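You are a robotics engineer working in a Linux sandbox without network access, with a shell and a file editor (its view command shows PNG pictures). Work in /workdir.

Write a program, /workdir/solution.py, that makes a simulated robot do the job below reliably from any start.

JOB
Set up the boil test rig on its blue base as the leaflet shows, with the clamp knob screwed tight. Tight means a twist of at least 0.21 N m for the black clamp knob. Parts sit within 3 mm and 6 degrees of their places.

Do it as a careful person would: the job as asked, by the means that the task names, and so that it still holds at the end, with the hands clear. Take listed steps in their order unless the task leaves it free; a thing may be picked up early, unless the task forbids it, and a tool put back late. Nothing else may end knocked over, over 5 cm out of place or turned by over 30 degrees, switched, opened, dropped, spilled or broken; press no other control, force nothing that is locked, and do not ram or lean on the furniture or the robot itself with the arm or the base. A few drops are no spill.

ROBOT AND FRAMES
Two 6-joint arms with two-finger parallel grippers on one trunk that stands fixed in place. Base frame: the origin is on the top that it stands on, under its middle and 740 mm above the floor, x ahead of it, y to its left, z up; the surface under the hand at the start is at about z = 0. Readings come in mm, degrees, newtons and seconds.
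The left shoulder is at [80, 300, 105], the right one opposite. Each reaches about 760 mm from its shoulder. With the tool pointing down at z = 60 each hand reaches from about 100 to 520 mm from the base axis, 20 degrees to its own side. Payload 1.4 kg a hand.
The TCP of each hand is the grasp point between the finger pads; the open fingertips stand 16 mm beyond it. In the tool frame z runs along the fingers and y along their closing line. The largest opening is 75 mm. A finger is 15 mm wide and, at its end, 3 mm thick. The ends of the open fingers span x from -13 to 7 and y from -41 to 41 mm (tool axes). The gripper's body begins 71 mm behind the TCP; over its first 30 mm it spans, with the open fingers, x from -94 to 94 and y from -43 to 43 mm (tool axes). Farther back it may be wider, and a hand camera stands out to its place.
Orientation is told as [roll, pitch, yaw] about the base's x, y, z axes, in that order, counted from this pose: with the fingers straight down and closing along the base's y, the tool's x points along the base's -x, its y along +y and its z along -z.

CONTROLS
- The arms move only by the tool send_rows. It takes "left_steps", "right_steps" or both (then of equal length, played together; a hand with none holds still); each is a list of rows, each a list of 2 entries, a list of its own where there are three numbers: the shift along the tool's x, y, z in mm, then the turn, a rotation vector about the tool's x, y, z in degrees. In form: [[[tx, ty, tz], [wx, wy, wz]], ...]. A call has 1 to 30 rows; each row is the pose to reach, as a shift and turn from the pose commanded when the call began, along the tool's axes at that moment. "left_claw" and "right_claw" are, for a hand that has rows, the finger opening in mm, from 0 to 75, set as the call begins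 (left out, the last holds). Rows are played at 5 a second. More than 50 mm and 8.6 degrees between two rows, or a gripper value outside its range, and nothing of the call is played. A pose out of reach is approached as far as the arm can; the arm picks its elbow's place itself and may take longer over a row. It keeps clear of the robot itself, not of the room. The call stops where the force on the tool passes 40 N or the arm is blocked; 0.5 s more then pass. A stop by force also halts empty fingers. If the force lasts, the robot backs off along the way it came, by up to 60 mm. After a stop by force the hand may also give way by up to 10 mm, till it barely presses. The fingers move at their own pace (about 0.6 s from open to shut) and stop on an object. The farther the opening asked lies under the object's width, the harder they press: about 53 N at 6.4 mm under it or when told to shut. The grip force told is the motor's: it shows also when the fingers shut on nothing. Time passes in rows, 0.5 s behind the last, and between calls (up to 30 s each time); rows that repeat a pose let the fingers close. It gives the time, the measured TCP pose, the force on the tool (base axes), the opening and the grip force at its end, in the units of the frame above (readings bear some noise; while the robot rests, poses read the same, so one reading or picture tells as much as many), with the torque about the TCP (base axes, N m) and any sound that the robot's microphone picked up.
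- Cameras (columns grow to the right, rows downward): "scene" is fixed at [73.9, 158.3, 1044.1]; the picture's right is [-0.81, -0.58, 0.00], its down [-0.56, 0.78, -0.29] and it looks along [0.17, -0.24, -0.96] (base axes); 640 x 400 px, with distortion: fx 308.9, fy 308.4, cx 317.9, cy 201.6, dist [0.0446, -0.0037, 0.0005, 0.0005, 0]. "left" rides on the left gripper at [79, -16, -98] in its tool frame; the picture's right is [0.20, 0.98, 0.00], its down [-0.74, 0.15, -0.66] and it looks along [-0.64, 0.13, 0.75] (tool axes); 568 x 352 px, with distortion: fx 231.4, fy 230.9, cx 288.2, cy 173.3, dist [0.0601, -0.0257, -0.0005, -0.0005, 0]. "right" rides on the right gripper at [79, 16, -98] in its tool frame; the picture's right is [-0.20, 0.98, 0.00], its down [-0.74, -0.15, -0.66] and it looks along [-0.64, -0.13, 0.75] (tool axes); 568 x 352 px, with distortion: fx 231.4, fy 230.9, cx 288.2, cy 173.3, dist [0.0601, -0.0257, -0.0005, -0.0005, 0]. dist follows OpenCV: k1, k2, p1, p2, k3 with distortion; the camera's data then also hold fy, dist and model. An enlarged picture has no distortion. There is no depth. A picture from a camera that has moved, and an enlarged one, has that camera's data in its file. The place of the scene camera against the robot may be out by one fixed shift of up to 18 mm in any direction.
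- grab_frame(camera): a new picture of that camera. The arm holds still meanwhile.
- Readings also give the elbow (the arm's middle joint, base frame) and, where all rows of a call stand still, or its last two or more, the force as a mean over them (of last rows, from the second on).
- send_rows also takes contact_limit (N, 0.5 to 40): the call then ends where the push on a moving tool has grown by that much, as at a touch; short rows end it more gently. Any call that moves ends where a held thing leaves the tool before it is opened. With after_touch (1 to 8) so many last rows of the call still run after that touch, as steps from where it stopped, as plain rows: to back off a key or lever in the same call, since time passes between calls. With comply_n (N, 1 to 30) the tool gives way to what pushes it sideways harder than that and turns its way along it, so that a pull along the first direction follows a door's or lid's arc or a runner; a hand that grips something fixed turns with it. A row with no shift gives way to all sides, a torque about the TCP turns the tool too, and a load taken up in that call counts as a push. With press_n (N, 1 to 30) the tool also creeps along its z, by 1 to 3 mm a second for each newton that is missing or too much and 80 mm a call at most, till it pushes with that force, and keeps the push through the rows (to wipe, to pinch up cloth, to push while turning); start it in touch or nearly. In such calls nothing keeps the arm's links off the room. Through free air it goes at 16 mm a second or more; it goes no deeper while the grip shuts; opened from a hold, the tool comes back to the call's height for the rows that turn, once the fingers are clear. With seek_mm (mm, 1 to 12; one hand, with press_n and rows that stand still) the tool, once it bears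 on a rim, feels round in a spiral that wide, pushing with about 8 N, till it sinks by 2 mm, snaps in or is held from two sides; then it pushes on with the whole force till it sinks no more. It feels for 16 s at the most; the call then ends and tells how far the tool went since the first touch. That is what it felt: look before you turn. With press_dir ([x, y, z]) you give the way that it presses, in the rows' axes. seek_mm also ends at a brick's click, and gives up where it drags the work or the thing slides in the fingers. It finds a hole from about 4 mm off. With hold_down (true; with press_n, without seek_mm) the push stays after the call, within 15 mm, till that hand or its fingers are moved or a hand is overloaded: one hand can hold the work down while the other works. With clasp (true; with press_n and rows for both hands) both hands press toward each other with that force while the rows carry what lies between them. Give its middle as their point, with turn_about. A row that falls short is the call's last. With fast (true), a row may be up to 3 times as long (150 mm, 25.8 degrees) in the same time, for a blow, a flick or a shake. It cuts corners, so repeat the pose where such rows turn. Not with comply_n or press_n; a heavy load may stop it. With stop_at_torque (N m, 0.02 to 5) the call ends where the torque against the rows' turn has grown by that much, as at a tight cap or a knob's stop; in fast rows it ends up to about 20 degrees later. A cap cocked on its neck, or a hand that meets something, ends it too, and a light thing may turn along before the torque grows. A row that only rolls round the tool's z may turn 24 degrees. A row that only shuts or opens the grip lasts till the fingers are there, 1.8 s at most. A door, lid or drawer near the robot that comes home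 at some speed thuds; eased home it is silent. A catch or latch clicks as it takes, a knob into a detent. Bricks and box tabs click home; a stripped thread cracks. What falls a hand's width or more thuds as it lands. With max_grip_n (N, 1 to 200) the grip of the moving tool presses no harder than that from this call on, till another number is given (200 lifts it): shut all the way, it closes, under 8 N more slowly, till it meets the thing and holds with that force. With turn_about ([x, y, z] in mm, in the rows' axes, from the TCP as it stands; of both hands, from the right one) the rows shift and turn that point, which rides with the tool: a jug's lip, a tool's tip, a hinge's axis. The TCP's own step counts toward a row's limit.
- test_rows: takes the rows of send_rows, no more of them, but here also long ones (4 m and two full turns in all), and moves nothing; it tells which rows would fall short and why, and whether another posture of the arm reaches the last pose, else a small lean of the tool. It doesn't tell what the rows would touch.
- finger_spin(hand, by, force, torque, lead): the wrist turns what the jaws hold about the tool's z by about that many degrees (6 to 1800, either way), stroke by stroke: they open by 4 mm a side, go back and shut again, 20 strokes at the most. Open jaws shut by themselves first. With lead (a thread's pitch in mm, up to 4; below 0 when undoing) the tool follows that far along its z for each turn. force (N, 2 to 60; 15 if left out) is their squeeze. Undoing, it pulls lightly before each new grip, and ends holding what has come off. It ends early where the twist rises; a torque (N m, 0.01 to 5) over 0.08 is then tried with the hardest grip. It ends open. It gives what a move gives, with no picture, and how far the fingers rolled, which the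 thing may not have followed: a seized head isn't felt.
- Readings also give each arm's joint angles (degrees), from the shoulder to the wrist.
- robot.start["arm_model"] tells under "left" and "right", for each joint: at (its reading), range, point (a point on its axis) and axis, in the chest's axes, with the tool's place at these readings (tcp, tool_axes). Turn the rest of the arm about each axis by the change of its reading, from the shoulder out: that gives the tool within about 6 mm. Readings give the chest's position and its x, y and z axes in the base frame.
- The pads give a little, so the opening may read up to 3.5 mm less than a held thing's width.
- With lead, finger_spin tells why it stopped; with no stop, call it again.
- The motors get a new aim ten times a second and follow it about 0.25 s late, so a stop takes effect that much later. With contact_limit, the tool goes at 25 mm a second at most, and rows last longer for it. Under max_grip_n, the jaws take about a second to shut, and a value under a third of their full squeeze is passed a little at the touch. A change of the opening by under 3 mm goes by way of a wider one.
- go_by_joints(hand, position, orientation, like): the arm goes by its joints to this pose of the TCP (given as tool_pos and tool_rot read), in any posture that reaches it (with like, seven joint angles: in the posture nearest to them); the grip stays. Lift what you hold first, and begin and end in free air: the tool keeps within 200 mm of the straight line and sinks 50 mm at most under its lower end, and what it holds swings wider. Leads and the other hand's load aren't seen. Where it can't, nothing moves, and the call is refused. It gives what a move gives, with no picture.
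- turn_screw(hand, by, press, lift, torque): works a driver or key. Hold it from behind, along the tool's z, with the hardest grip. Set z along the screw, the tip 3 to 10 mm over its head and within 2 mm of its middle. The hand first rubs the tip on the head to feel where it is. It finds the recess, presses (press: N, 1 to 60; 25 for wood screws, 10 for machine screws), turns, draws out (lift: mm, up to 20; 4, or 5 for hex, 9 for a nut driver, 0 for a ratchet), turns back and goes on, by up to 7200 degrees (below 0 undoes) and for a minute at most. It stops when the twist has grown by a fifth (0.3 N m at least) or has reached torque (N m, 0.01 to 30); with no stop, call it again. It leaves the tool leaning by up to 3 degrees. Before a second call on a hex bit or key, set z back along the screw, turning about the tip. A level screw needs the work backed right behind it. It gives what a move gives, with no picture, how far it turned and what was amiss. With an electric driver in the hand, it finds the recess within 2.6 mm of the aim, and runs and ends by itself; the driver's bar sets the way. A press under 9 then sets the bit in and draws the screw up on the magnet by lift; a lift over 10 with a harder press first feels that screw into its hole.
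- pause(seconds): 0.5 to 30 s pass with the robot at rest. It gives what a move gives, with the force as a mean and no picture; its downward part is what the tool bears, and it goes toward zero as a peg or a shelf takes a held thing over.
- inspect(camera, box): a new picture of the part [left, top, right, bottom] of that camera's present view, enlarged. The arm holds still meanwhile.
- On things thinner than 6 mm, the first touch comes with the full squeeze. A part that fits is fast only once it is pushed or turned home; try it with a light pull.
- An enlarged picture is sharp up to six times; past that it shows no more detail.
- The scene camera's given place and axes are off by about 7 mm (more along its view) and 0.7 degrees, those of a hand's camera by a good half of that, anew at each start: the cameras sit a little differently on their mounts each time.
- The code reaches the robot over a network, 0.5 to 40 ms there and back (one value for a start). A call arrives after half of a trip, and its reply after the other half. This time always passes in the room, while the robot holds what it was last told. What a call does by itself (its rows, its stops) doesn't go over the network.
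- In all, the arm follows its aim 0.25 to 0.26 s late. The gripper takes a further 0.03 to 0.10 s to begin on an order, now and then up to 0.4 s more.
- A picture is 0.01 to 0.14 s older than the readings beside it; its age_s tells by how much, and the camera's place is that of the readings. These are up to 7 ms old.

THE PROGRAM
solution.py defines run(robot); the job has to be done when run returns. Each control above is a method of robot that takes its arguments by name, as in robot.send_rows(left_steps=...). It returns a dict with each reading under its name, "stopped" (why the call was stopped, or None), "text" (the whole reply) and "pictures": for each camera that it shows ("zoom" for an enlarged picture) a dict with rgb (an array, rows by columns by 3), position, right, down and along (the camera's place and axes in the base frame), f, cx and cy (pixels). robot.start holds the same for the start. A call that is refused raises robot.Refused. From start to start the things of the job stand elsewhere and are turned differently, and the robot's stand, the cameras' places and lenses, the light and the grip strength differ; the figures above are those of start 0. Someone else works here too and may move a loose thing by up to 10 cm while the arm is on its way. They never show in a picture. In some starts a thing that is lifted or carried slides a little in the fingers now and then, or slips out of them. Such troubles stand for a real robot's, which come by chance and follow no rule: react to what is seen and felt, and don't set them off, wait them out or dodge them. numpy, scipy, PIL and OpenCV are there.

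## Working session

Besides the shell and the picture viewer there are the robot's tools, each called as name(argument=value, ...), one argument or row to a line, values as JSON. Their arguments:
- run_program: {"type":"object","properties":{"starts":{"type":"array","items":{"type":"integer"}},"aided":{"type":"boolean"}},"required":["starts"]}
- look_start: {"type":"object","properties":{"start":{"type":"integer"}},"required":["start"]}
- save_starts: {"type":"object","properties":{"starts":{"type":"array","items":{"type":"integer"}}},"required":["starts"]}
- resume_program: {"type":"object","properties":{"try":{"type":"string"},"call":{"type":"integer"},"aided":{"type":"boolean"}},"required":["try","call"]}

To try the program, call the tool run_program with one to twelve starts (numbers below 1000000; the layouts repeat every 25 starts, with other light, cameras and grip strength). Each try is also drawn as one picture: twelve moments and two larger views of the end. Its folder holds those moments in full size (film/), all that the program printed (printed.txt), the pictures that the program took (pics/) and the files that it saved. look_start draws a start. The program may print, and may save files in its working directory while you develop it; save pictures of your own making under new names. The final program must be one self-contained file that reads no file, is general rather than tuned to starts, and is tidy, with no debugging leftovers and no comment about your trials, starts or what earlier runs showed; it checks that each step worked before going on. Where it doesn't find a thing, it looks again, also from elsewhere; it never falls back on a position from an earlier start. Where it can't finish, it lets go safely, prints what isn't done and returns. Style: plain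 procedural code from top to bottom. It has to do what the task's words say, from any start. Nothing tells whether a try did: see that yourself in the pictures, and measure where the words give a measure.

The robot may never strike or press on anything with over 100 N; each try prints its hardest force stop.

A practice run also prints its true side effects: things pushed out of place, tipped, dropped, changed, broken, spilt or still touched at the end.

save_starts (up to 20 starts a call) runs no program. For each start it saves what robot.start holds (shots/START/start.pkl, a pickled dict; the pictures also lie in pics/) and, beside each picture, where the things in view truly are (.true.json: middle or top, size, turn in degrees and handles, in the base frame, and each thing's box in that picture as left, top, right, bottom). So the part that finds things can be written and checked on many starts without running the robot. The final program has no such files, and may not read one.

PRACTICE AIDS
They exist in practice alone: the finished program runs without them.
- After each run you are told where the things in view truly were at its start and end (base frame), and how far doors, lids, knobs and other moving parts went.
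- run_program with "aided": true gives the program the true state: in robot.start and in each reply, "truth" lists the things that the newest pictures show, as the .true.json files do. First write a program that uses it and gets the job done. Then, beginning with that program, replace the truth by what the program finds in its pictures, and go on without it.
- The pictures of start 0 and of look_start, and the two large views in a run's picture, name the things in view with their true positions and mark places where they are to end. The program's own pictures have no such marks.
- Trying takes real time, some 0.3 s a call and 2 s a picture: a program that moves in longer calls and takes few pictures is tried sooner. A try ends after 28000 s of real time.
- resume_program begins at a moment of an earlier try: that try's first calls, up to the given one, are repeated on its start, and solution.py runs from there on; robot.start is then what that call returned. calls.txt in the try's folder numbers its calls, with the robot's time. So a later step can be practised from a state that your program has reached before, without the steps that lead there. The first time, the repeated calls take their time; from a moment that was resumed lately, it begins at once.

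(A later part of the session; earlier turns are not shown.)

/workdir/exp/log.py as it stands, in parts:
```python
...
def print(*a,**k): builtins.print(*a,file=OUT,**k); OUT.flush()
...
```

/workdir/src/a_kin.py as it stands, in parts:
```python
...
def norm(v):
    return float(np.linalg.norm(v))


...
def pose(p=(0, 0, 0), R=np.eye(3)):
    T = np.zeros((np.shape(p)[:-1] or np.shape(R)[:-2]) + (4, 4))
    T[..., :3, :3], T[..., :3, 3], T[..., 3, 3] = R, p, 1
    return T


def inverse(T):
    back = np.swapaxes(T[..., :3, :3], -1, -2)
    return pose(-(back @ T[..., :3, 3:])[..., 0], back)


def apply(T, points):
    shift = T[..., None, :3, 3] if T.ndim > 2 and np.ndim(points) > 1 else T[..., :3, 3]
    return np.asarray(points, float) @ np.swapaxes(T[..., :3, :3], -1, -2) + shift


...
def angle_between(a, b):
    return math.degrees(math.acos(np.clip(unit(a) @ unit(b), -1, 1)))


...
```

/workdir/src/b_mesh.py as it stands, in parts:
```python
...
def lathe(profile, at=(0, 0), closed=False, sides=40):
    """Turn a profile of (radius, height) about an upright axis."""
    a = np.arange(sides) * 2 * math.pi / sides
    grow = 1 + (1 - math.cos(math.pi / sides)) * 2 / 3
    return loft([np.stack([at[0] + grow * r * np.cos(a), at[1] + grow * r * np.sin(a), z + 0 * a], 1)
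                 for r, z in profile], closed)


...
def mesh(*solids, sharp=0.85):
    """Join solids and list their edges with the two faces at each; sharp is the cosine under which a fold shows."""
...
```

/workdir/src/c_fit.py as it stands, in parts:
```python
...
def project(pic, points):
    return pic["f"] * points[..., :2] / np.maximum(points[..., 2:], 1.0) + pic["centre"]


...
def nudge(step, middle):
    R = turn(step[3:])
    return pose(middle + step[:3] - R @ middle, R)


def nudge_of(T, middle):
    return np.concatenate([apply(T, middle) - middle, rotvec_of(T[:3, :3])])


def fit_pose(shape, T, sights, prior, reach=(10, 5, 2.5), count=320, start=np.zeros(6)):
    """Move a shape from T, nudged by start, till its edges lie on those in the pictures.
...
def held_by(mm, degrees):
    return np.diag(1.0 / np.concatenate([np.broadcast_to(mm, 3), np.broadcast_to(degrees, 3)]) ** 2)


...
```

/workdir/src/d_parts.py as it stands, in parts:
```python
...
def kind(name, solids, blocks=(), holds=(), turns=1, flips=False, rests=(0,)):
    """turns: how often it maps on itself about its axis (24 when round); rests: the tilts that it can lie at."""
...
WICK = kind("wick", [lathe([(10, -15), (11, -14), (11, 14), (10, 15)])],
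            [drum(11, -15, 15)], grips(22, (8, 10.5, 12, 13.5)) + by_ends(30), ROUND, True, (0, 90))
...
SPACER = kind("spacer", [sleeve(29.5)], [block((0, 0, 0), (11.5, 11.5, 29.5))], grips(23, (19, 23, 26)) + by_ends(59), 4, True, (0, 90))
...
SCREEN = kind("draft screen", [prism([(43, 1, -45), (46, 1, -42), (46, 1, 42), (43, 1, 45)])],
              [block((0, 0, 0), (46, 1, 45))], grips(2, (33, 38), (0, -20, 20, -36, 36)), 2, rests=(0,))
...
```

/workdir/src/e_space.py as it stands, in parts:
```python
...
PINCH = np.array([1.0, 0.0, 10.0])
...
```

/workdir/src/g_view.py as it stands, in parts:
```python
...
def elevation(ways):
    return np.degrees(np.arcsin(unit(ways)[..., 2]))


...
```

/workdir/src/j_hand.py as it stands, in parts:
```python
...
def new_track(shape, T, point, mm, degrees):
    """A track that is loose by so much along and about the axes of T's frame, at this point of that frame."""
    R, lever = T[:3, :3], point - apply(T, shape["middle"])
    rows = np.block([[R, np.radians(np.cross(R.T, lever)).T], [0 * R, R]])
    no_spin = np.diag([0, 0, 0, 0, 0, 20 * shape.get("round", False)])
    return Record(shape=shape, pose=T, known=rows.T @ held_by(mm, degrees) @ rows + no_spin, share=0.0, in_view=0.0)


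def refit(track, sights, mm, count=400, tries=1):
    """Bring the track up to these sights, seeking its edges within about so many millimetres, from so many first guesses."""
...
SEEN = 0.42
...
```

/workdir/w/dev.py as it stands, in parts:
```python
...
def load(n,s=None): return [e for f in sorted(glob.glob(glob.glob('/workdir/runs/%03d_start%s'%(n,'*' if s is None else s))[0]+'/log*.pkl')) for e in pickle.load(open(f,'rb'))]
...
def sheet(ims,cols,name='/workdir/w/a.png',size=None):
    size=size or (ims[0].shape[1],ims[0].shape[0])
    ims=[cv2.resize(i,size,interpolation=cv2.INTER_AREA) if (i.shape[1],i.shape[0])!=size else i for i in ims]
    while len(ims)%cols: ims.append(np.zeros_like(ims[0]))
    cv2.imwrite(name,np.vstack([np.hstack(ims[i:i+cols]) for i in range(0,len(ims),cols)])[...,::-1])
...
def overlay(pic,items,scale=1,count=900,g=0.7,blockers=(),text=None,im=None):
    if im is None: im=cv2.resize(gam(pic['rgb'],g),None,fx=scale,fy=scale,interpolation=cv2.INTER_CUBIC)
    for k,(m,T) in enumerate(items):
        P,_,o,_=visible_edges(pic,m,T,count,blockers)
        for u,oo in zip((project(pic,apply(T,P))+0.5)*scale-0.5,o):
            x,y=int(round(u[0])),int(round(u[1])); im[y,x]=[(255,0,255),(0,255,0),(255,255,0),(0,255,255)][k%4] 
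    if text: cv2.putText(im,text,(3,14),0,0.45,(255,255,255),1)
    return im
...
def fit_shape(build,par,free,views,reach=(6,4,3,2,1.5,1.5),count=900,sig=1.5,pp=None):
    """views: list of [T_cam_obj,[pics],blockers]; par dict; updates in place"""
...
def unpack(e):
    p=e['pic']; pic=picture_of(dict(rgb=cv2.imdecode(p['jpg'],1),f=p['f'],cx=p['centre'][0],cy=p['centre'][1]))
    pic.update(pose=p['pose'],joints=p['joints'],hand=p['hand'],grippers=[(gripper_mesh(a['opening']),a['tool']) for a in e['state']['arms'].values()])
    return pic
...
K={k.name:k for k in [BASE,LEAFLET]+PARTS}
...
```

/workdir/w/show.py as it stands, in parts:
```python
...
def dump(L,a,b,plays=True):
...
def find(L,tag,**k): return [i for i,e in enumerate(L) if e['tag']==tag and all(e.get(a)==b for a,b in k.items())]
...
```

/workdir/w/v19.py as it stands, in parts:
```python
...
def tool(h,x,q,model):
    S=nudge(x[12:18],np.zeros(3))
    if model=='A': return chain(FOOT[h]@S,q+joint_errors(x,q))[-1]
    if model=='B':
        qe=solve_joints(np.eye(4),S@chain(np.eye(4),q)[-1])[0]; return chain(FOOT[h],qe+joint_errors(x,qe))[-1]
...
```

```bash
cd /workdir/w && grep -n "screen" -A1 ../runs/035_start70/out.txt | cut -c1-220 | head -14; cat > v53.py <<'E'
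exec(open('show.py').read().split("\nif __name__")[0])
for run,s in ((35,70),(35,51),(35,71),(35,60),(35,62),(35,72),(34,64),(34,61),(34,69),(34,58)):
    L=load(run,s)
    for g in find(L,'grip',kind='draft screen'):
        ws=[]; hand=None
        for e in L[g+1:g+120]:
            if e['tag']=='grip': break
            if e['tag']=='play':
                if e['by'][:2]==['set_claw','take'] and e['args']==(0,): hand=e['hand']; tool=e['tool']; T=[x for x in L[g:g+20] if x['tag']=='take'][-1]['pose']; at=apply(inverse(T)@tool,PINCH).round(); lean=round(angle_between(tool[:3,2],-Z))
                if hand and e['hand']==hand: ws.append(e['reading'][hand+'_grip_width'])
            if e['tag']=='said' and e['text']: ws.append(e['text'][:50])
        fits=[(round(x['share'],2),nudge_of(inverse(x['before'])@x['pose'],np.zeros(3)).round(1)[[1,3,5]].tolist()) for x in L[g:g+12] if x['tag']=='take']
        print(s,hand and (hand[0],at.tolist(),lean),ws[:5],fits[:1],[f[0] for f in fits[1:]])
E
python v53.py
```

```text
24:1626 s draft screen l 2.9     left -1.0/0 2   seen 0.79 0.78 misfit 0.2 [-0.2  0.1  0.  -0.2  0.2 -0.3]
25:1683 s draft screen l 4.4    STOP 1709.5 ['follow', 'glide', 'lift'] stopped in row 6 (left hand): the held thing left the tool; the commanded pose is now the measured one
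26:  ! the draft screen slipped out of the fingers
27:  ! the draft screen is not in its seat
28:1735 s draft screen r 1.6    ! the draft screen is not where it was
29:1750 s draft screen l 4.1    ! the draft screen has slid in the fingers
30:  ! the draft screen cannot reach its slot in this hold
31-   left -0.7/0 2   seen 0.80 0.82 misfit 0.4 [-0.6  0.2  0.9  0.4 -0.7 -0.5]
70 ('l', [36.0, -0.0, 32.0], 37) [1.0, 1.0, 1.0, 1.0, 1.0] [(np.float64(0.82), [1.6, 0.5, 0.1])] [np.float64(0.82), np.float64(0.77)]
70 ('l', [36.0, -1.0, 33.0], 8) [1.0, 'stopped in row 6 (left hand): the held thing left ', 0.1, 0.1, 0.1] [(np.float64(0.8), [0.9, 0.7, 0.0])] [np.float64(0.83), np.float64(0.85)]
70 None [] [(np.float64(0.54), [3.6, -0.3, -3.8])] [np.float64(0.19)]
70 ('l', [36.0, -1.0, 32.0], 9) [0.9, 0.9, 0.9, 0.9, 0.9] [(np.float64(0.71), [0.7, 0.0, 1.3])] [np.float64(0.64), np.float64(0.67)]
51 ('l', [37.0, 0.0, 33.0], 38) [1.1, 1.0, 1.0, 1.0, 1.0] [(np.float64(0.85), [-1.6, -0.6, 0.0])] [np.float64(0.81), np.float64(0.76)]
51 ('r', [-36.0, -0.0, 33.0], 53) ['stops so far: 1, the hardest at 42 N', 1.2, 1.2, 1.2, 1.2] [(np.float64(0.73), [0.0, 0.0, -0.3])] [np.float64(0.75), np.float64(0.75)]
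71 ('l', [36.0, 0.0, 33.0], 39) [0.7, 0.7, 0.7, 0.7, 0.7] [(np.float64(0.87), [1.4, -0.2, 0.0])] [np.float64(0.83), np.float64(0.79)]
71 ('r', [-37.0, 3.0, 35.0], 67) [1.9, 0.8, 0.8, 0.8, 0.8] [(np.float64(0.75), [-4.8, -0.2, -6.6])] [np.float64(0.33), np.float64(0.35)]
60 ('l', [-20.0, -1.0, 33.0], 23) [1.2, 1.2, 1.2, 1.2, 1.2] [(np.float64(0.91), [2.7, 0.2, 0.0])] [np.float64(0.9), np.float64(0.91)]
60 None [] [(np.float64(0.6), [3.9, 0.3, -0.1])] [np.float64(0.67), np.float64(0.65)]
60 ('r', [1.0, 1.0, 33.0], 67) [0.9, 0.6, 0.6, 0.6, 0.6] [(np.float64(0.67), [2.5, 0.4, 0.2])] [np.float64(0.68), np.float64(0.71)]
62 ('l', [35.0, 0.0, 33.0], 38) [1.3, 1.3, 1.3, 1.3, 1.3] [(np.float64(0.85), [1.0, -0.4, -0.2])] [np.float64(0.79), np.float64(0.81)]
62 ('r', [-20.0, -1.0, 32.0], 53) [0.9, 0.9, 0.9, 0.9, 0.9] [(np.float64(0.64), [0.3, -0.3, -0.3])] [np.float64(0.68), np.float64(0.69)]
72 ('l', [-36.0, -0.0, 33.0], 37) [1.0, 1.0, 1.0, 1.0, 1.0] [(np.float64(0.85), [1.4, -0.2, -0.1])] [np.float64(0.77), np.float64(0.78)]
72 ('l', [36.0, -0.0, 32.0], 8) [1.0, 1.0, 1.0, 1.0, 1.0] [(np.float64(0.87), [2.1, 0.2, 0.0])] [np.float64(0.86), np.float64(0.87)]
64 ('l', [36.0, -0.0, 33.0], 36) [1.0, 1.0, 1.0, 1.0, 1.0] [(np.float64(0.85), [1.5, 0.3, -0.1])] [np.float64(0.87), np.float64(0.79)]
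64 ('r', [-20.0, 1.0, 34.0], 52) [0.9, 0.9, 0.9, 0.9, 0.9] [(np.float64(0.65), [0.3, -0.3, -0.3])] [np.float64(0.69), np.float64(0.73)]
61 ('l', [-36.0, 0.0, 32.0], 37) [1.1, 1.1, 1.1, 1.1, 1.1] [(np.float64(0.81), [3.3, 0.1, 0.3])] [np.float64(0.78), np.float64(0.71)]
61 ('l', [37.0, -0.0, 33.0], 8) [0.8, 0.8, 0.8, 0.8, 0.8] [(np.float64(0.85), [3.6, 0.7, -0.0])] [np.float64(0.85), np.float64(0.84)]
69 ('l', [-19.0, 0.0, 33.0], 23) [1.3, 1.3, 1.3, 1.3, 1.3] [(np.float64(0.89), [1.6, 0.1, -0.3])] [np.float64(0.89), np.float64(0.88)]
69 ('r', [-0.0, -1.0, 32.0], 67) [0.9, 0.9, 0.9, 0.9, 0.9] [(np.float64(0.7), [1.1, 0.3, -0.2])] [np.float64(0.72), np.float64(0.72)]
58 ('l', [-20.0, 0.0, 33.0], 23) [1.1, 1.1, 1.1, 1.1, 1.1] [(np.float64(0.87), [2.7, 0.3, -0.1])] [np.float64(0.87), np.float64(0.89)]
58 None [] [(np.float64(0.68), [0.5, -0.0, -11.8])] [np.float64(0.94)]
58 None [] [(np.float64(0.94), [0.8, -0.1, 11.7])] [np.float64(0.64)]
58 ('r', [-19.0, 0.0, 33.0], 68) [0.9, 0.9, 0.9, 0.9, 0.9] [(np.float64(0.64), [1.9, 0.4, -0.1])] [np.float64(0.71), np.float64(0.71)]
```

```bash
cd /workdir/w && cat > v54.py <<'E'
exec(open('show.py').read().split("\nif __name__")[0])
rows=[]
for d in sorted(glob.glob('../runs/03[45]_*')):
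    run,s=int(d.split('/')[-1][:3]),int(d.split('start')[-1]); L=load(run,s)
    for i in find(L,'take',tries=17):
        e=L[i]; kind=K[e['kind']]; p=L[e['n']]; nxt=[x['share'] for x in L[i+1:i+8] if x['tag']=='take' and x['tries']==3]
        if kind in (SCREEN,WICK,SPACER) or e['share']<SEEN: rows.append((kind.name,s,i,e['share'],e['in_view'],nxt,None)); continue
        pic=unpack(p); things=[(K[n].shape,T) for n,T,h,sd in p['state']['things'] if norm(T[:3,3]-e['before'][:3,3])>1e-3]
        sights=[(pic,pic['pose'],things+pic['grippers'])]; out=[]
        for T in (e['pose'],e['pose']@nudge(np.array([0,0,0,180.,0,0]),kind.middle)):
            tr=new_track(kind.shape,T,apply(T,kind.middle),(3,3,2),(2,2,3)); refit(tr,sights,3,tries=5)
            f=fit_pose(kind.shape,tr.pose,sights,held_by(1,1),(max(0.5*pic['f']/norm(tr.pose[:3,3]-pic['pose'][:3,3]),2),),400)
            out+=[tr.share,f.evidence]
        rows.append((kind.name,s,i,e['share'],e['in_view'],nxt,out,elevation(pic['pose'][:3,3]-e['pose'][:3,3])))
pickle.dump(rows,open('v54.pkl','wb'))
for k in K:
    r=[x for x in rows if x[0]==k]
    if not r: continue
    print(k,'shares',np.sort([x[3] for x in r])[:12].round(2),'later',np.sort([min(x[5]) for x in r if x[5] and x[3]>SEEN])[:6].round(2))
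    f=sorted([(round(x[6][2]-x[6][0],2),round(x[6][3]/x[6][1],2),x[1],round(x[7])) for x in r if x[6]],reverse=True)[:5]
    print('    flips',[tuple(float(v) for v in y) for y in f])
E
time python v54.py
```

```text
heat tile shares [0.54 0.58 0.59 0.61 0.62 0.63 0.63 0.63 0.64 0.64 0.64 0.65] later [0.03 0.53 0.56 0.57 0.59 0.59]
    flips [(0.07, 0.74, 71.0, 49.0), (0.07, 0.73, 69.0, 49.0), (0.06, 0.72, 52.0, 54.0), (0.05, 0.72, 75.0, 58.0), (0.04, 0.68, 64.0, 47.0)]
burner shares [0.01 0.04 0.54 0.58 0.58 0.59 0.59 0.6  0.61 0.61 0.63 0.64] later [0.49 0.57 0.58 0.59 0.59 0.6 ]
    flips [(0.31, 2.11, 69.0, 84.0), (0.23, 1.49, 63.0, 48.0), (0.21, 1.45, 61.0, 74.0), (0.2, 1.21, 65.0, 47.0), (0.18, 1.29, 70.0, 65.0)]
wick shares [0.33 0.63 0.66 0.67 0.69 0.7  0.7  0.71 0.73 0.74 0.75 0.75] later [0.   0.49 0.62 0.64 0.66 0.67]
    flips []
simmer ring shares [0.01 0.6  0.65 0.74 0.78 0.79 0.79 0.8  0.8  0.8  0.81 0.82] later [0.43 0.64 0.74 0.75 0.76 0.78]
    flips [(0.24, 2.04, 73.0, 27.0), (0.06, 1.53, 73.0, 46.0), (-0.21, 0.5, 70.0, 43.0), (-0.23, 0.4, 58.0, 39.0), (-0.28, 0.37, 73.0, 53.0)]
spacer shares [0.7  0.73 0.75 0.75 0.76 0.77 0.78 0.79 0.79 0.79 0.79 0.8 ] later [0.57 0.6  0.63 0.64 0.66 0.68]
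    flips []
pot ring shares [0.01 0.17 0.43 0.46 0.48 0.56 0.59 0.62 0.62 0.63 0.63 0.63] later [0.41 0.42 0.44 0.47 0.48 0.51]
    flips [(0.01, 0.76, 52.0, 68.0), (-0.05, 0.91, 72.0, 47.0), (-0.05, 0.66, 71.0, 82.0), (-0.06, 0.87, 58.0, 41.0), (-0.06, 0.77, 68.0, 42.0)]
pot shares [0.22 0.59 0.61 0.64 0.64 0.64 0.65 0.65 0.67 0.68 0.69 0.7 ] later [0.56 0.59 0.6  0.63 0.63 0.64]
    flips [(0.03, 0.88, 51.0, 51.0), (0.02, 0.93, 70.0, 51.0), (0.02, 0.91, 58.0, 49.0), (0.01, 0.91, 65.0, 50.0), (0.01, 0.88, 69.0, 49.0)]
lid shares [0.64 0.64 0.64 0.68 0.69 0.69 0.69 0.7  0.71 0.72 0.73 0.73] later [0.6  0.65 0.66 0.66 0.66 0.68]
    flips [(-0.24, 0.14, 59.0, 36.0), (-0.25, 0.19, 68.0, 42.0), (-0.26, 0.1, 69.0, 48.0), (-0.26, -0.39, 61.0, 47.0), (-0.27, 0.06, 55.0, 58.0)]
bung shares [0.36 0.73 0.79 0.85 0.87 0.87 0.87 0.88 0.89 0.89 0.89 0.9 ] later [0.03 0.72 0.76 0.78 0.84 0.84]
    flips [(-0.31, 0.32, 91.0, 28.0), (-0.33, -0.25, 91.0, 47.0), (-0.37, 0.17, 75.0, 51.0), (-0.38, 0.27, 64.0, 52.0), (-0.38, 0.16, 74.0, 47.0)]
probe arm shares [0.64 0.67 0.67 0.68 0.69 0.7  0.7  0.72 0.73 0.73 0.74 0.75] later [0.61 0.61 0.63 0.67 0.67 0.68]
    flips [(-0.02, 0.95, 60.0, 64.0), (-0.04, 0.86, 75.0, 84.0), (-0.04, 0.83, 57.0, 30.0), (-0.05, 0.82, 64.0, 44.0), (-0.05, 0.77, 57.0, 28.0)]
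knob shares [0.36 0.58 0.59 0.6  0.6  0.61 0.62 0.63 0.63 0.63 0.64 0.64] later [0.25 0.51 0.56 0.59 0.6  0.6 ]
    flips [(-0.22, -2.05, 55.0, 47.0), (-0.23, -1.37, 61.0, 53.0), (-0.25, -0.99, 59.0, 73.0), (-0.25, -1.34, 64.0, 50.0), (-0.27, -0.9, 71.0, 40.0)]
thermometer shares [0.35 0.6  0.61 0.62 0.66 0.67 0.67 0.67 0.68 0.69 0.7  0.71] later [0.59 0.64 0.64 0.64 0.64 0.65]
    flips [(-0.06, 0.42, 74.0, 73.0), (-0.08, 0.35, 71.0, 63.0), (-0.1, 0.3, 60.0, 74.0), (-0.23, 0.19, 57.0, 82.0), (-0.26, 0.1, 64.0, 85.0)]
draft screen shares [0.54 0.6  0.64 0.64 0.65 0.66 0.66 0.67 0.67 0.68 0.69 0.69] later [0.19 0.33 0.64 0.65 0.65 0.67]
    flips []
real	0m55.479s
user	0m55.130s
sys	0m0.380s
```

```bash
cd /workdir/w && cat > v55.py <<'E'
exec(open('show.py').read().split("\nif __name__")[0])
ims=[]
for run,s,k in ((34,69,'burner'),(34,63,'burner'),(34,61,'burner'),(35,71,'heat tile'),(35,52,'heat tile'),(35,51,'pot')):
    L=load(run,s); i=[j for j in find(L,'take',tries=17,kind=k) if L[j]['share']>0.45][0]; e=L[i]; pic=unpack(L[e['n']])
    T=inverse(pic['pose'])@e['pose']; sc=75*3/(K[k].radius*pic['f']/norm(T[:3,3]))
    im=overlay(pic,[(K[k].shape,T)],sc,count=500,g=0.9); c=(project(pic,T[:3,3])*sc).astype(int)
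    im=np.pad(im,((250,250),(250,250),(0,0))); ims.append(im[c[1]:c[1]+500,c[0]:c[0]+500])
sheet(ims,3)
E
python v55.py; sed -n 40,96p ../src/b_mesh.py
```

```text
def mesh(*solids, sharp=0.85):
    """Join solids and list their edges with the two faces at each; sharp is the cosine under which a fold shows."""
    starts = np.cumsum([0] + [len(v) for v, _ in solids])
    V = np.vstack([v for v, _ in solids])
    F = np.vstack([f + s for (_, f), s in zip(solids, starts)])
    N = unit(np.cross(V[F[:, 1]] - V[F[:, 0]], V[F[:, 2]] - V[F[:, 0]]))
    ends = np.sort(np.stack([F, np.roll(F, -1, 1)], 2).reshape(-1, 2), 1)
    order = np.lexsort(ends.T)
    ends, sides = ends[order][::2], (order // 3).reshape(-1, 2)
    bend = (N[sides[:, 0]] * N[sides[:, 1]]).sum(1)
    real = bend < 0.99999
    middle = (V.min(0) + V.max(0)) / 2
    return {"V": V, "F": F, "N": N, "D": (N * V[F[:, 0]]).sum(1), "ends": ends[real], "sides": sides[real],
            "fold": bend[real] < sharp, "middle": middle, "radius": np.linalg.norm(V - middle, axis=1).max()}


def hidden(shape, eye, points, margin=0.5):
    """Which points does the shape hide from the eye? All in the shape's own frame."""
    rays = points - eye
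    to_middle = shape["middle"] - eye
    along = np.clip(rays @ to_middle / (rays * rays).sum(1), 0, 1)
    near = np.flatnonzero(np.linalg.norm(along[:, None] * rays - to_middle, axis=1) < shape["radius"])
    result = np.zeros(len(points), bool)
    height = shape["N"] @ eye - shape["D"]
    front = height > 0
    if len(near) and front.any():
        a, b, c = (shape["V"][shape["F"][front]] - eye).transpose(1, 0, 2)
        rays = rays[near].astype(np.float32)
        walls = [rays @ np.cross(u, v).astype(np.float32).T for u, v in ((b, a), (c, b), (a, c))]
        i, j = np.nonzero((walls[0] >= 0) & (walls[1] >= 0) & (walls[2] >= 0))
        slope = (rays[i] * shape["N"][front][j]).sum(1)
        reach = -height[front][j] / np.minimum(slope, -1e-9)
        result[near[i[(1 - reach) * np.linalg.norm(rays[i], axis=1) > margin]]] = True
    return result


def edge_points(shape, eye, count, wanted=None):
    """About count points along the edges that show from the eye, of those that wanted() picks.

    Gives their places, their directions, the length that each counts for, and what share of all was picked.
    """
    front = (shape["N"] @ eye > shape["D"])[shape["sides"]]
    outline = front[:, 0] != front[:, 1]
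    use = np.flatnonzero(outline | (front[:, 0] & shape["fold"]))
    a, b = shape["V"][shape["ends"][use]].transpose(1, 0, 2)
    length = np.linalg.norm(np.cross(b - a, unit(a - eye)), axis=1) + 1e-9
    total, share = np.cumsum(length), 1.0
    for _ in range(2):
        spots = np.arange(0.5, count / max(share, 0.05)) * total[-1] / count * max(share, 0.05)
        k = np.searchsorted(total[:-1], spots)
        points = b[k] - ((total[k] - spots) / length[k])[:, None] * (b - a)[k]
        keep = wanted(points) if wanted else np.ones(len(k), bool)
        share = keep.mean()
        if share > 0.6:
            break
    keep[keep] = ~hidden(shape, eye, points[keep])
    return points[keep], unit(b - a)[k[keep]], np.where(outline[use][k[keep]], 1.0, 0.7) * total[-1] / len(k), share
```

View /workdir/w/a.png

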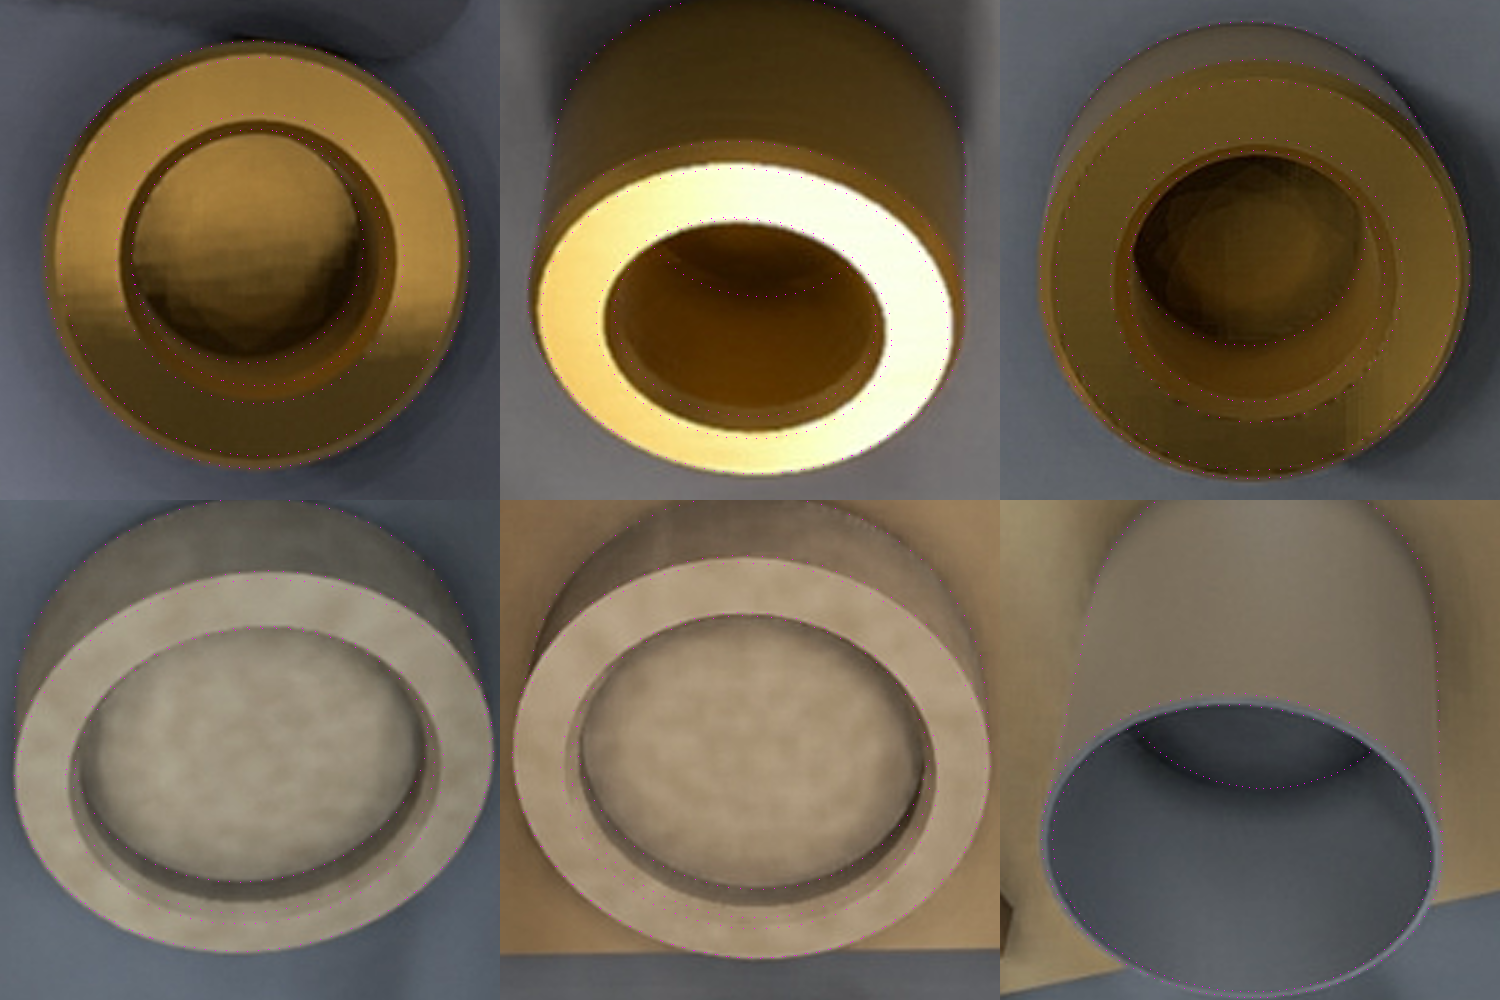

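```bash
cd /workdir/w && cat > v56.py <<'E'
exec(open('show.py').read().split("\nif __name__")[0])
V={}
for d in sorted(glob.glob('../runs/03[45]_*')):
    run,s=int(d.split('/')[-1][:3]),int(d.split('start')[-1]); L=load(run,s)
    for i in find(L,'take',tries=17):
        e=L[i]
        if e['share']>0.5 and e['kind'] in('burner','heat tile','thermometer','knob','pot') :
            p=L[e['n']]; pic=unpack(p); b=inverse(pic['pose'])
            V.setdefault(e['kind'],[]).append([b@e['pose'],[pic],[(m,b@T) for m,T in pic['grippers']]])
R=(5,4,3,2.5,2,2)
par=dict(a=18.5,b=9.5,c=12.9,d=11.6,e=9.5,f=-7)
fit_shape(lambda p:mesh(lathe([(19,-11),(20,-10),(20,p['b']),(p['a'],11),(p['c'],11),(p['d'],p['e']),(p['d'],p['f'])])),par,list(par),V['burner'],R,500)
par=dict(c=22.2,d=20.8,e=4.5,f=0.5,g=26.5,h=-5.5)
fit_shape(lambda p:mesh(lathe([(p['g'],-7),(28,p['h']),(28,7),(p['c'],7),(p['d'],p['e']),(p['d'],p['f'])])),par,list(par),V['heat tile'],R,500)
par=dict(a=20.,b=43.,c=32.)
pickle.dump({k:[(v[0],v[1][0]['rgb'],v[1][0]['f'],v[1][0]['centre']) for v in V[k][:6]] for k in V},open('v56.pkl','wb'))
ims=[]
for k in ('thermometer','knob'):
  for T,(pic,),_ in V[k][:3]:
    m=apply(T,(0,0,38) if k=='thermometer' else (0,0,0)); sc=200/(24*pic['f']/norm(m))
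    im=overlay(pic,[(K[k].shape,T)],sc,count=900,g=0.8); c=(project(pic,m)*sc).astype(int)
    im=np.pad(im,((250,250),(250,250),(0,0))); ims.append(im[c[1]:c[1]+500,c[0]:c[0]+500])
sheet(ims,3)
E
time python v56.py
```

```text
a=19.04(0.02) b=9.15(0.08) c=13.05(0.02) d=11.76(0.03) e=8.91(0.12) f=-8.03(0.07)
c=21.90(0.01) d=20.88(0.04) e=1.46(0.45) f=0.54(0.06) g=26.50(1.50) h=-5.35(0.04)
real	0m4.465s
user	0m4.669s
sys	0m0.845s
```

View /workdir/w/a.png

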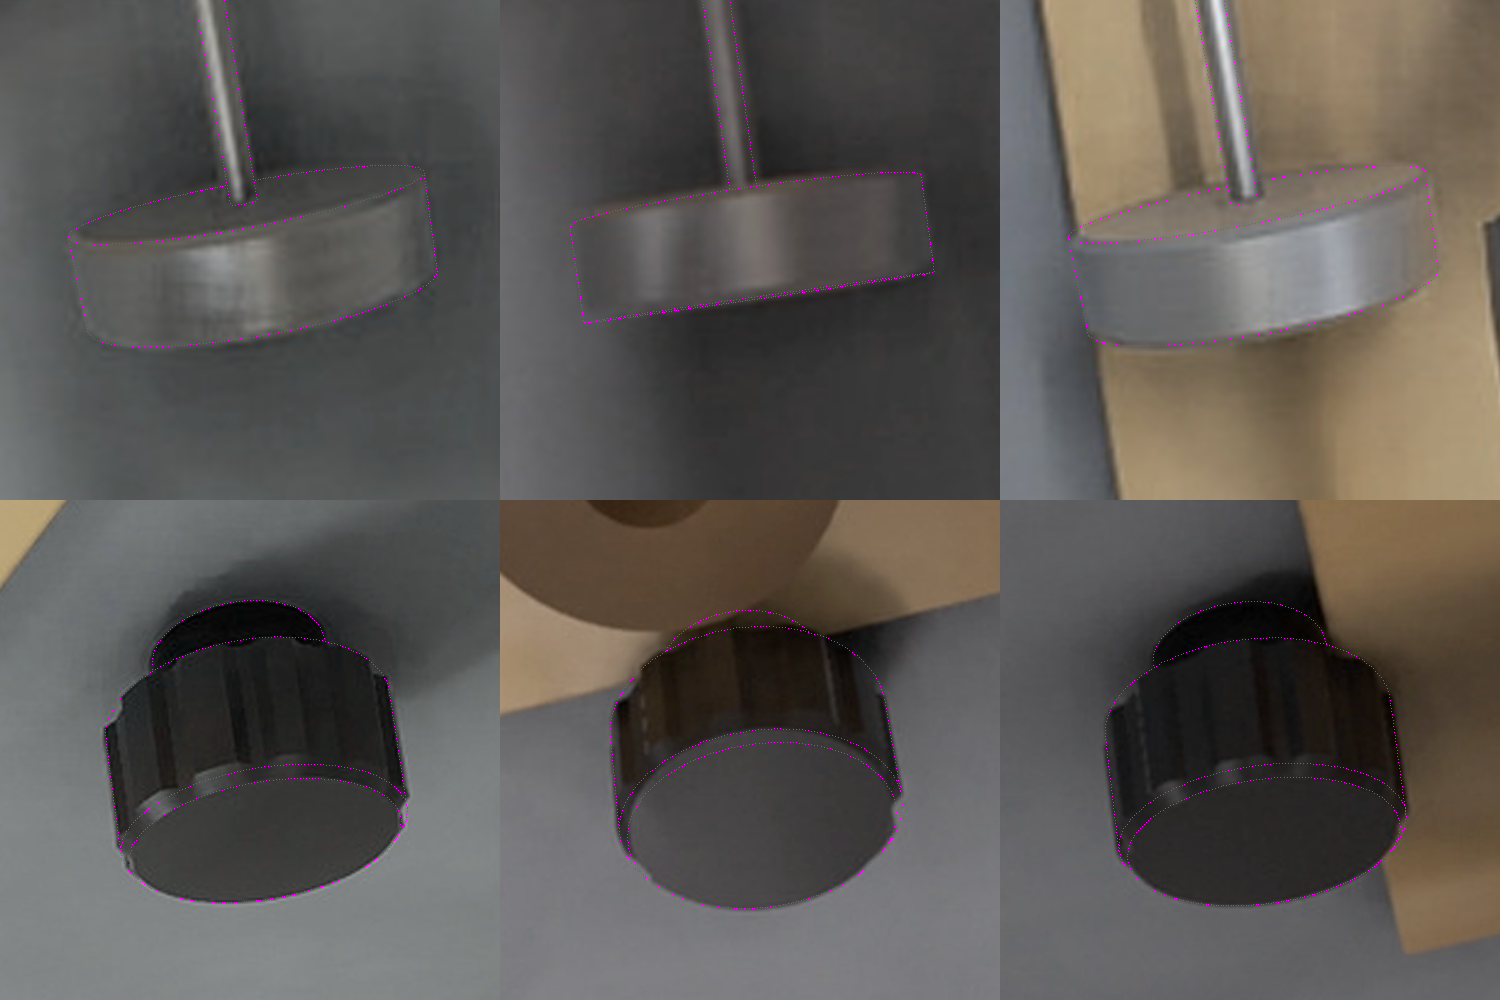

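```bash
cd /workdir/w && cat > v57.py <<'E'
exec(open('show.py').read().split("\nif __name__")[0])
V=[]; H=[]
for d in sorted(glob.glob('../runs/03[45]_*')):
    run,s=int(d.split('/')[-1][:3]),int(d.split('start')[-1]); L=load(run,s)
    for i in find(L,'take',tries=17,kind='thermometer'):
        e=L[i]
        if e['share']>0.5:
            p=L[e['n']]; pic=unpack(p); b=inverse(pic['pose'])
            V.append([b@e['pose'],[pic],[(m,b@T) for m,T in pic['grippers']]])
    hs=find(L,'hold',kind='thermometer')
    if hs:
        e=L[hs[-1]]; p=L[e['ns'][-1]]; pic=unpack(p); b=inverse(pic['pose']); tool=p['state']['arms'][pic['hand']]['tool']
        H.append([b@tool@e['pose'],[pic],[(m,b@T) for m,T in pic['grippers']]])
        print(s,[ (len(L[i]['ns']),round(float(L[i]['share']),2),(apply(L[i]['pose'],(0,0,-44))-apply(L[i]['before'],(0,0,-44))).round(0).astype(int).tolist()) for i in hs[:4]])
par=dict(a=20.,b=33.,c=42.6,d=20.,e=43.5)
build=lambda p:mesh(lathe([(0.5,-44),(1.6,-39),(1.6,32),(p['a'],32),(21,p['b']),(21,p['c']),(p['d'],p['e'])]))
fit_shape(build,par,list(par),V+H,(4,3,2.5,2,2),600)
ims=[]
for T,(pic,),_ in H[:6]:
    m=apply(T,(0,0,38)); sc=200/(22*pic['f']/norm(m))
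    im=overlay(pic,[(build(par),T)],sc,count=900,g=0.9); c=(project(pic,m)*sc).astype(int)
    im=np.pad(im,((250,250),(250,250),(0,0))); ims.append(im[c[1]:c[1]+500,c[0]:c[0]+500])
sheet(ims,3)
E
time python v57.py
```

```text
53 [(1, 0.66, [1, 0, 0]), (2, 0.78, [2, 0, -4]), (2, 0.75, [0, 0, 1]), (2, 0.78, [0, 0, 0])]
55 [(1, 0.72, [0, 1, -1]), (2, 0.8, [0, 0, -1]), (2, 0.8, [0, 0, 0]), (2, 0.8, [0, 0, 0])]
57 [(1, 0.75, [2, -1, 0]), (2, 0.71, [2, 2, -4]), (2, 0.64, [0, 0, -1]), (2, 0.71, [0, 0, 0])]
58 [(1, 0.74, [0, 1, -3]), (1, 0.76, [1, 1, 0]), (2, 0.71, [-1, 0, 1]), (2, 0.66, [0, 0, 0])]
61 [(1, 0.68, [1, 0, -1]), (2, 0.66, [-1, -1, 1]), (2, 0.67, [0, 0, 0]), (2, 0.66, [1, 0, -1])]
63 [(1, 0.7, [0, 0, 1]), (2, 0.71, [-3, 0, 1]), (2, 0.71, [0, 0, 0]), (2, 0.77, [1, 0, 0])]
64 [(1, 0.77, [0, -1, -1]), (2, 0.72, [1, 0, -3]), (2, 0.72, [0, 0, 0]), (2, 0.72, [0, 0, 0])]
65 [(1, 0.84, [0, 1, 1]), (2, 0.73, [-2, 1, 2]), (2, 0.72, [1, 0, -1]), (2, 0.74, [0, 0, 0])]
68 [(1, 0.77, [-1, 0, 0]), (2, 0.76, [2, 0, -5]), (2, 0.77, [-1, 0, 2]), (2, 0.76, [-1, 0, 0])]
69 [(1, 0.72, [1, 3, 0]), (1, 0.79, [2, 1, 0]), (2, 0.79, [0, 0, 0]), (2, 0.78, [0, 0, 0])]
51 [(1, 0.81, [2, 1, 0]), (2, 0.88, [-1, 0, 1]), (2, 0.88, [0, 0, 0]), (2, 0.87, [0, 0, 0])]
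52 [(1, 0.76, [-2, 0, 1]), (2, 0.62, [8, 5, 7]), (1, 0.78, [-6, -3, -7]), (2, 0.72, [1, -6, 0])]
59 [(1, 0.78, [0, 0, 0]), (2, 0.72, [1, 0, -1]), (2, 0.72, [0, 0, 0]), (2, 0.69, [0, 0, 1])]
60 [(1, 0.8, [-1, 0, 2]), (2, 0.74, [1, 1, -6]), (2, 0.79, [0, 0, 0]), (2, 0.77, [0, 0, 1])]
62 [(1, 0.78, [3, 1, -4]), (2, 0.72, [-4, -1, 3]), (2, 0.7, [0, 0, -1]), (2, 0.7, [0, 0, 0])]
70 [(1, 0.69, [-1, 1, -1]), (1, 0.76, [0, 0, 0]), (2, 0.73, [-2, 0, 2]), (2, 0.62, [0, 0, 0])]
71 [(1, 0.71, [0, 1, 0]), (2, 0.76, [2, 0, -4]), (2, 0.65, [0, 0, 0]), (2, 0.75, [1, 0, -4])]
72 [(1, 0.75, [2, 1, -2]), (2, 0.66, [0, 0, 1]), (2, 0.68, [0, 0, 0]), (2, 0.62, [0, 0, 0])]
74 [(1, 0.73, [-2, -1, -3]), (1, 0.78, [-1, 1, -5]), (2, 0.7, [2, 0, 1]), (2, 0.7, [0, 0, 0])]
75 [(1, 0.76, [-1, 0, 1]), (2, 0.7, [2, 0, -5]), (2, 0.73, [0, 0, -1]), (2, 0.61, [-1, 0, 0])]
91 [(1, 0.76, [0, 1, 1]), (2, 0.65, [0, 0, 1]), (2, 0.7, [-1, 0, 0]), (2, 0.7, [0, 0, -1])]
a=21.02(0.04) b=31.95(0.03) c=43.56(0.04) d=19.98(1.50) e=43.66(1.30)
real	0m3.779s
user	0m4.440s
sys	0m0.523s
```

View /workdir/w/a.png

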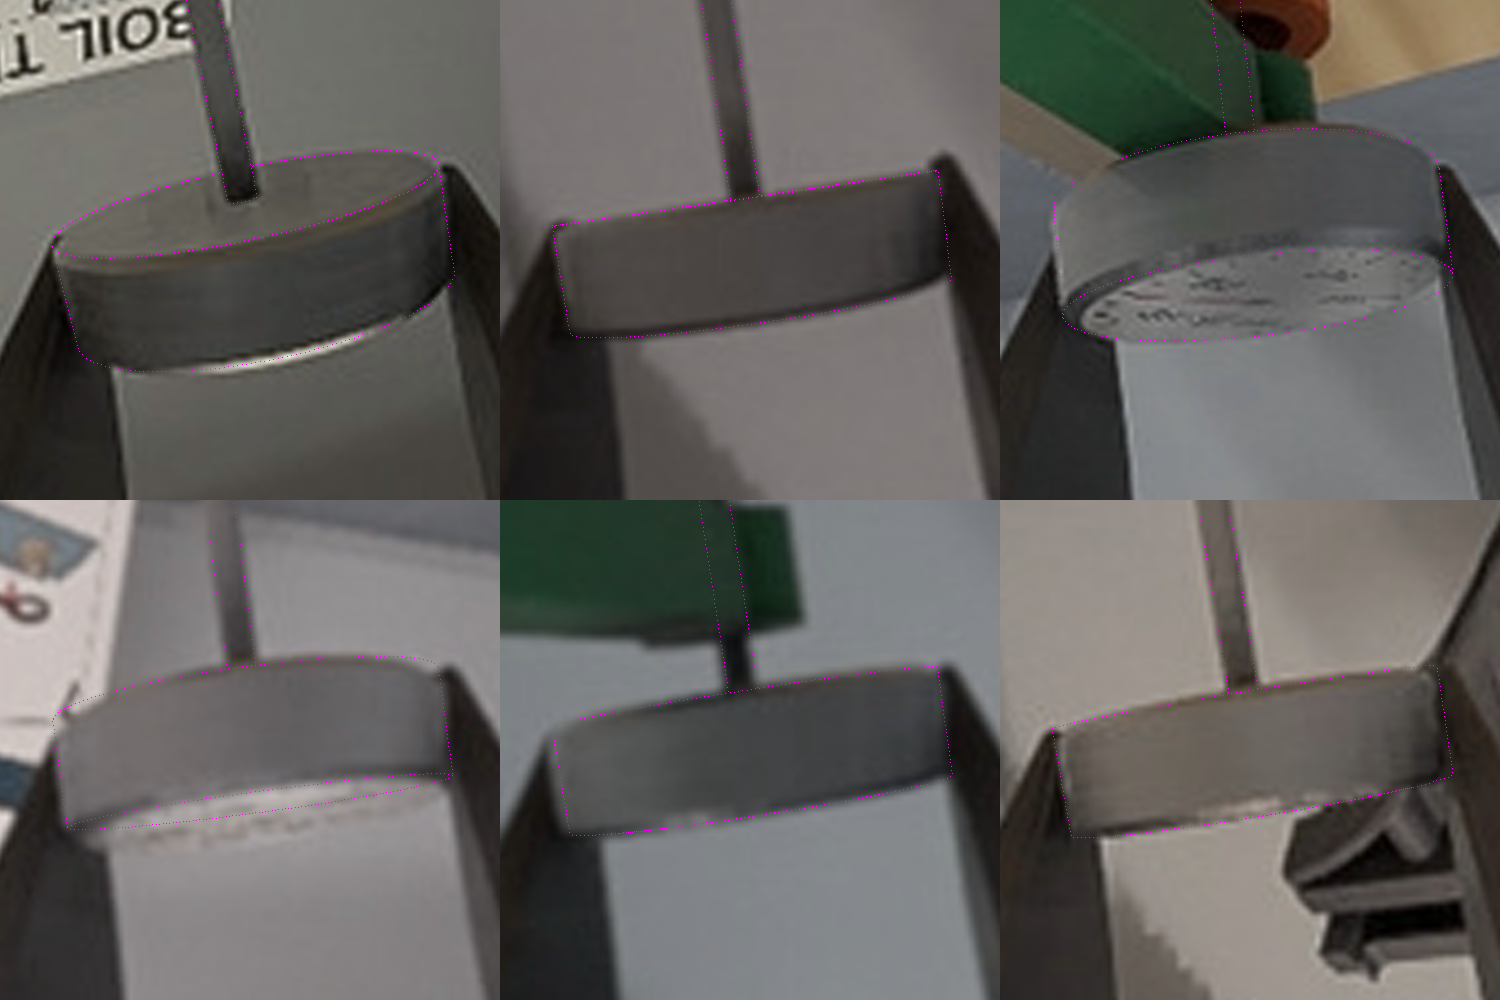

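```bash
cd /workdir && cp -r src w/src_bak5 && cat w/ed.py && cd w && cat > v58.py <<'E'
exec(open('show.py').read().split("\nif __name__")[0])
R={}
for d in sorted(glob.glob('../runs/03[245]_*')):
    run,s=int(d.split('/')[-1][:3]),int(d.split('start')[-1]); L=load(run,s); kind=None
    for i,e in enumerate(L):
        if e['tag']=='grip': kind=e['kind']
        if e['tag']=='lower' and len(e['rises']) and list(e['rises'])!=[20,9,5,2,-1,-3,-5] and s!=73: R.setdefault(kind,[]).append((round(norm(e['off'][:2]),1),round(e['left']),s))
for k,v in R.items(): print(k,[tuple(float(y) for y in x) for x in sorted(v)[-5:]])
L=load(32,27)
for e in L:
    if e['tag']=='said' and 'left the tool' in e['text']: print(e['time'],e['text'][:80])
E
python v58.py; grep -B1 -n "slipped" ../runs/032_start27/out.txt | cut -c1-150; cat v36.py; cat v29.py
```

```text
def sub(f,a,b):
    f=[p for p in __import__('glob').glob('/workdir/src/%s_*.py'%f)][0] if len(f)==1 else f
    s=open(f).read(); assert a in s,(f,a); open(f,'w').write(s.replace(a,b,1))
def cut(f,a,b,new):
    """replace from the start of a up to the start of b (b None: to the end)"""
    f=[p for p in __import__('glob').glob('/workdir/src/%s_*.py'%f)][0] if len(f)==1 else f
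    s=open(f).read(); i=s.index(a); j=len(s) if b is None else s.index(b,i+1); open(f,'w').write(s[:i]+new+s[j:])
2-214 s heat tile l 2.6    left -0.6/0 2   seen 0.73 1.00 misfit 0.2 [-0.1  0.5  0.3  0.1  0.1]
3:263 s burner l 1.9   ! the burner slipped out of the fingers
--
21-1191 s probe arm r 3.4   STOP 1209.6 ['travel', 'seat', 'deliver'] stopped in row 15 (right hand): the held thing left the tool; the commanded pose
22:  ! the probe arm slipped out of the fingers
exec(open('v29.py').read().split("if __name__")[0])
for s in map(int,sys.argv[1:]):
    job=layout(s)
    for st in LEAFLET_STEPS[:13]:
        th=loose(job,st.kind)
        if not th: th=[new_thing(job,st.kind,pose((200,0,50)))]
        t=th[0]; k=t.kind
        if 90 not in k.rests:
            mid=apply(t.pose,k.middle); R=t.pose[:3,:3]@turn(X*180); t.pose=settled(job,k,pose(mid-R@k.middle,R),mid+1e5*Z); out=[]; t0=time.time()
            for n in range(4):
                try: p=plan_take(job,t,st,False)
                except Trouble as e: out.append('NONE'); break
                out.append('%s%.0f/%.0f'%(p.arm.hand[0],lean_of(p.tool),p.cost))
                if p.direct: break
                p.arm.hold=inverse(p.tool)@t.pose; p.arm.grip_width=p.width
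                tool=best_stop(job,p.arm,t,only_hold(p.arm))[2]; T=tool@p.arm.hold; tilt=angle_between(T[:3,2],Z); out.append('-> lean %.0f tilt %.0f'%(lean_of(tool),tilt))
                goal=0 if tilt<60 else 90
                ax=unit(np.cross(Z,T[:3,2])); mid=apply(T,k.middle); R=turn(ax*(goal-tilt))@T[:3,:3]; t.pose=settled(job,k,pose(mid-R@k.middle,R),mid+1e5*Z)
            print(s,k.name,' '.join(out),'(%.0fs)'%(time.time()-t0),flush=True)
        t.pose=seat_of(job,st); t.seated=True; job.mounted.append(t)
exec(open('dev.py').read())
XS=pickle.load(open('errs.pkl','rb'))
def base_of(s):
    for k in range(s%25,30,25):
      for f in glob.glob(f'/workdir/shots/{k}/pics/000_*.true.json'):
        for t in json.load(open(f))['things']:
            if t['name']=='blue rig base': return pose((*t['centre'][:2],9))
    for k in range(s%25,30,25):
      for f in glob.glob(f'/workdir/shots/{k}/pics/000_*.true.json'):
        for t in json.load(open(f))['things']:
            if t['name']=='boil test rig board': return pose((t['centre'][0]-30,t['centre'][1],9))
    c=min((t['centre'] for t in truth(s) if t['kind']=='draft screen'),key=lambda c:c[1]); return pose((c[0]-111,c[1]-175,9))
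LEAF={s:(T[1,3]-base_of(s)[1,3]) for s,T in pickle.load(open('leaf.pkl','rb')).items()}
def layout(s):
    job=new_job(Fake(s)); B=base_of(s); job.base=new_thing(job,BASE,B); job.bench=B; job.leaflet=new_thing(job,LEAFLET,B@pose((205,LEAF.get(s,-30),-9)))
    for i,a in enumerate(job.arms.values()): a.error=XS[(2*s+i)%6]
    park_arms(job) if 'park_arms' in globals() else 0
    for t in truth(s):
        k=K[t['kind']]
        if k is SCREEN: continue
        R=turn(Z*t['yaw'])@turn(X*(0 if t['tilt']<45 else t['tilt']))
        T=settled(job,k,pose(t['centre']-R@k.middle,R),t['centre']+1e5*Z); new_thing(job,k,T)
    for T in HOLDERS: new_thing(job,SCREEN,B@T)
    return job
def safe(job,t,st):
    if len(loose(job,st.kind))<2: return 0
    try: return plan_take(job,t,st,False).cost
    except Trouble: return 99
def lean_of(T): return math.degrees(math.atan2(-T[2,0],-T[2,2]))
if __name__=='__main__':
  for s in map(int,sys.argv[1:]):
    job=layout(s); out=[]
    for st in LEAFLET_STEPS:
        th=loose(job,st.kind); t0=time.time()
        if not th: th=[new_thing(job,st.kind,pose((200,0,50)))]; out.append(st.kind.name[:5]+' ?')
        else:
          try:
            th.sort(key=lambda t:safe(job,t,st)); p=plan_take(job,th[0],st,False); G=inverse(th[0].pose)@p.tool
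            w=ways_to_seat(job,p.arm,th[0],Record(tools=G[None],widths=np.array([p.width])),st)
            out.append('%s %s%.0f/%.0f'%(st.kind.name[:5],p.arm.hand[0],lean_of(p.tool),p.cost)+('v%d'%w.left[0] if w.left[0] and p.direct else '')+(' V(%.0fs)'%(time.time()-t0) if not p.direct else ''))
          except Trouble as e: out.append(st.kind.name[:5]+' NONE(%.0fs)'%(time.time()-t0))
        th[0].pose=seat_of(job,st); th[0].seated=True; job.mounted.append(th[0])
    print(s,job.base.pose[:2,3].astype(int),'|'.join(out),flush=True)Traceback (most recent call last):
  File "/workdir/w/v58.py", line 7, in <module>
    if e['tag']=='lower' and len(e['rises']) and list(e['rises'])!=[20,9,5,2,-1,-3,-5] and s!=73: R.setdefault(kind,[]).append((round(norm(e['off'][:2]),1),round(e['left']),s))
                                 ~^^^^^^^^^
KeyError: 'rises'
```

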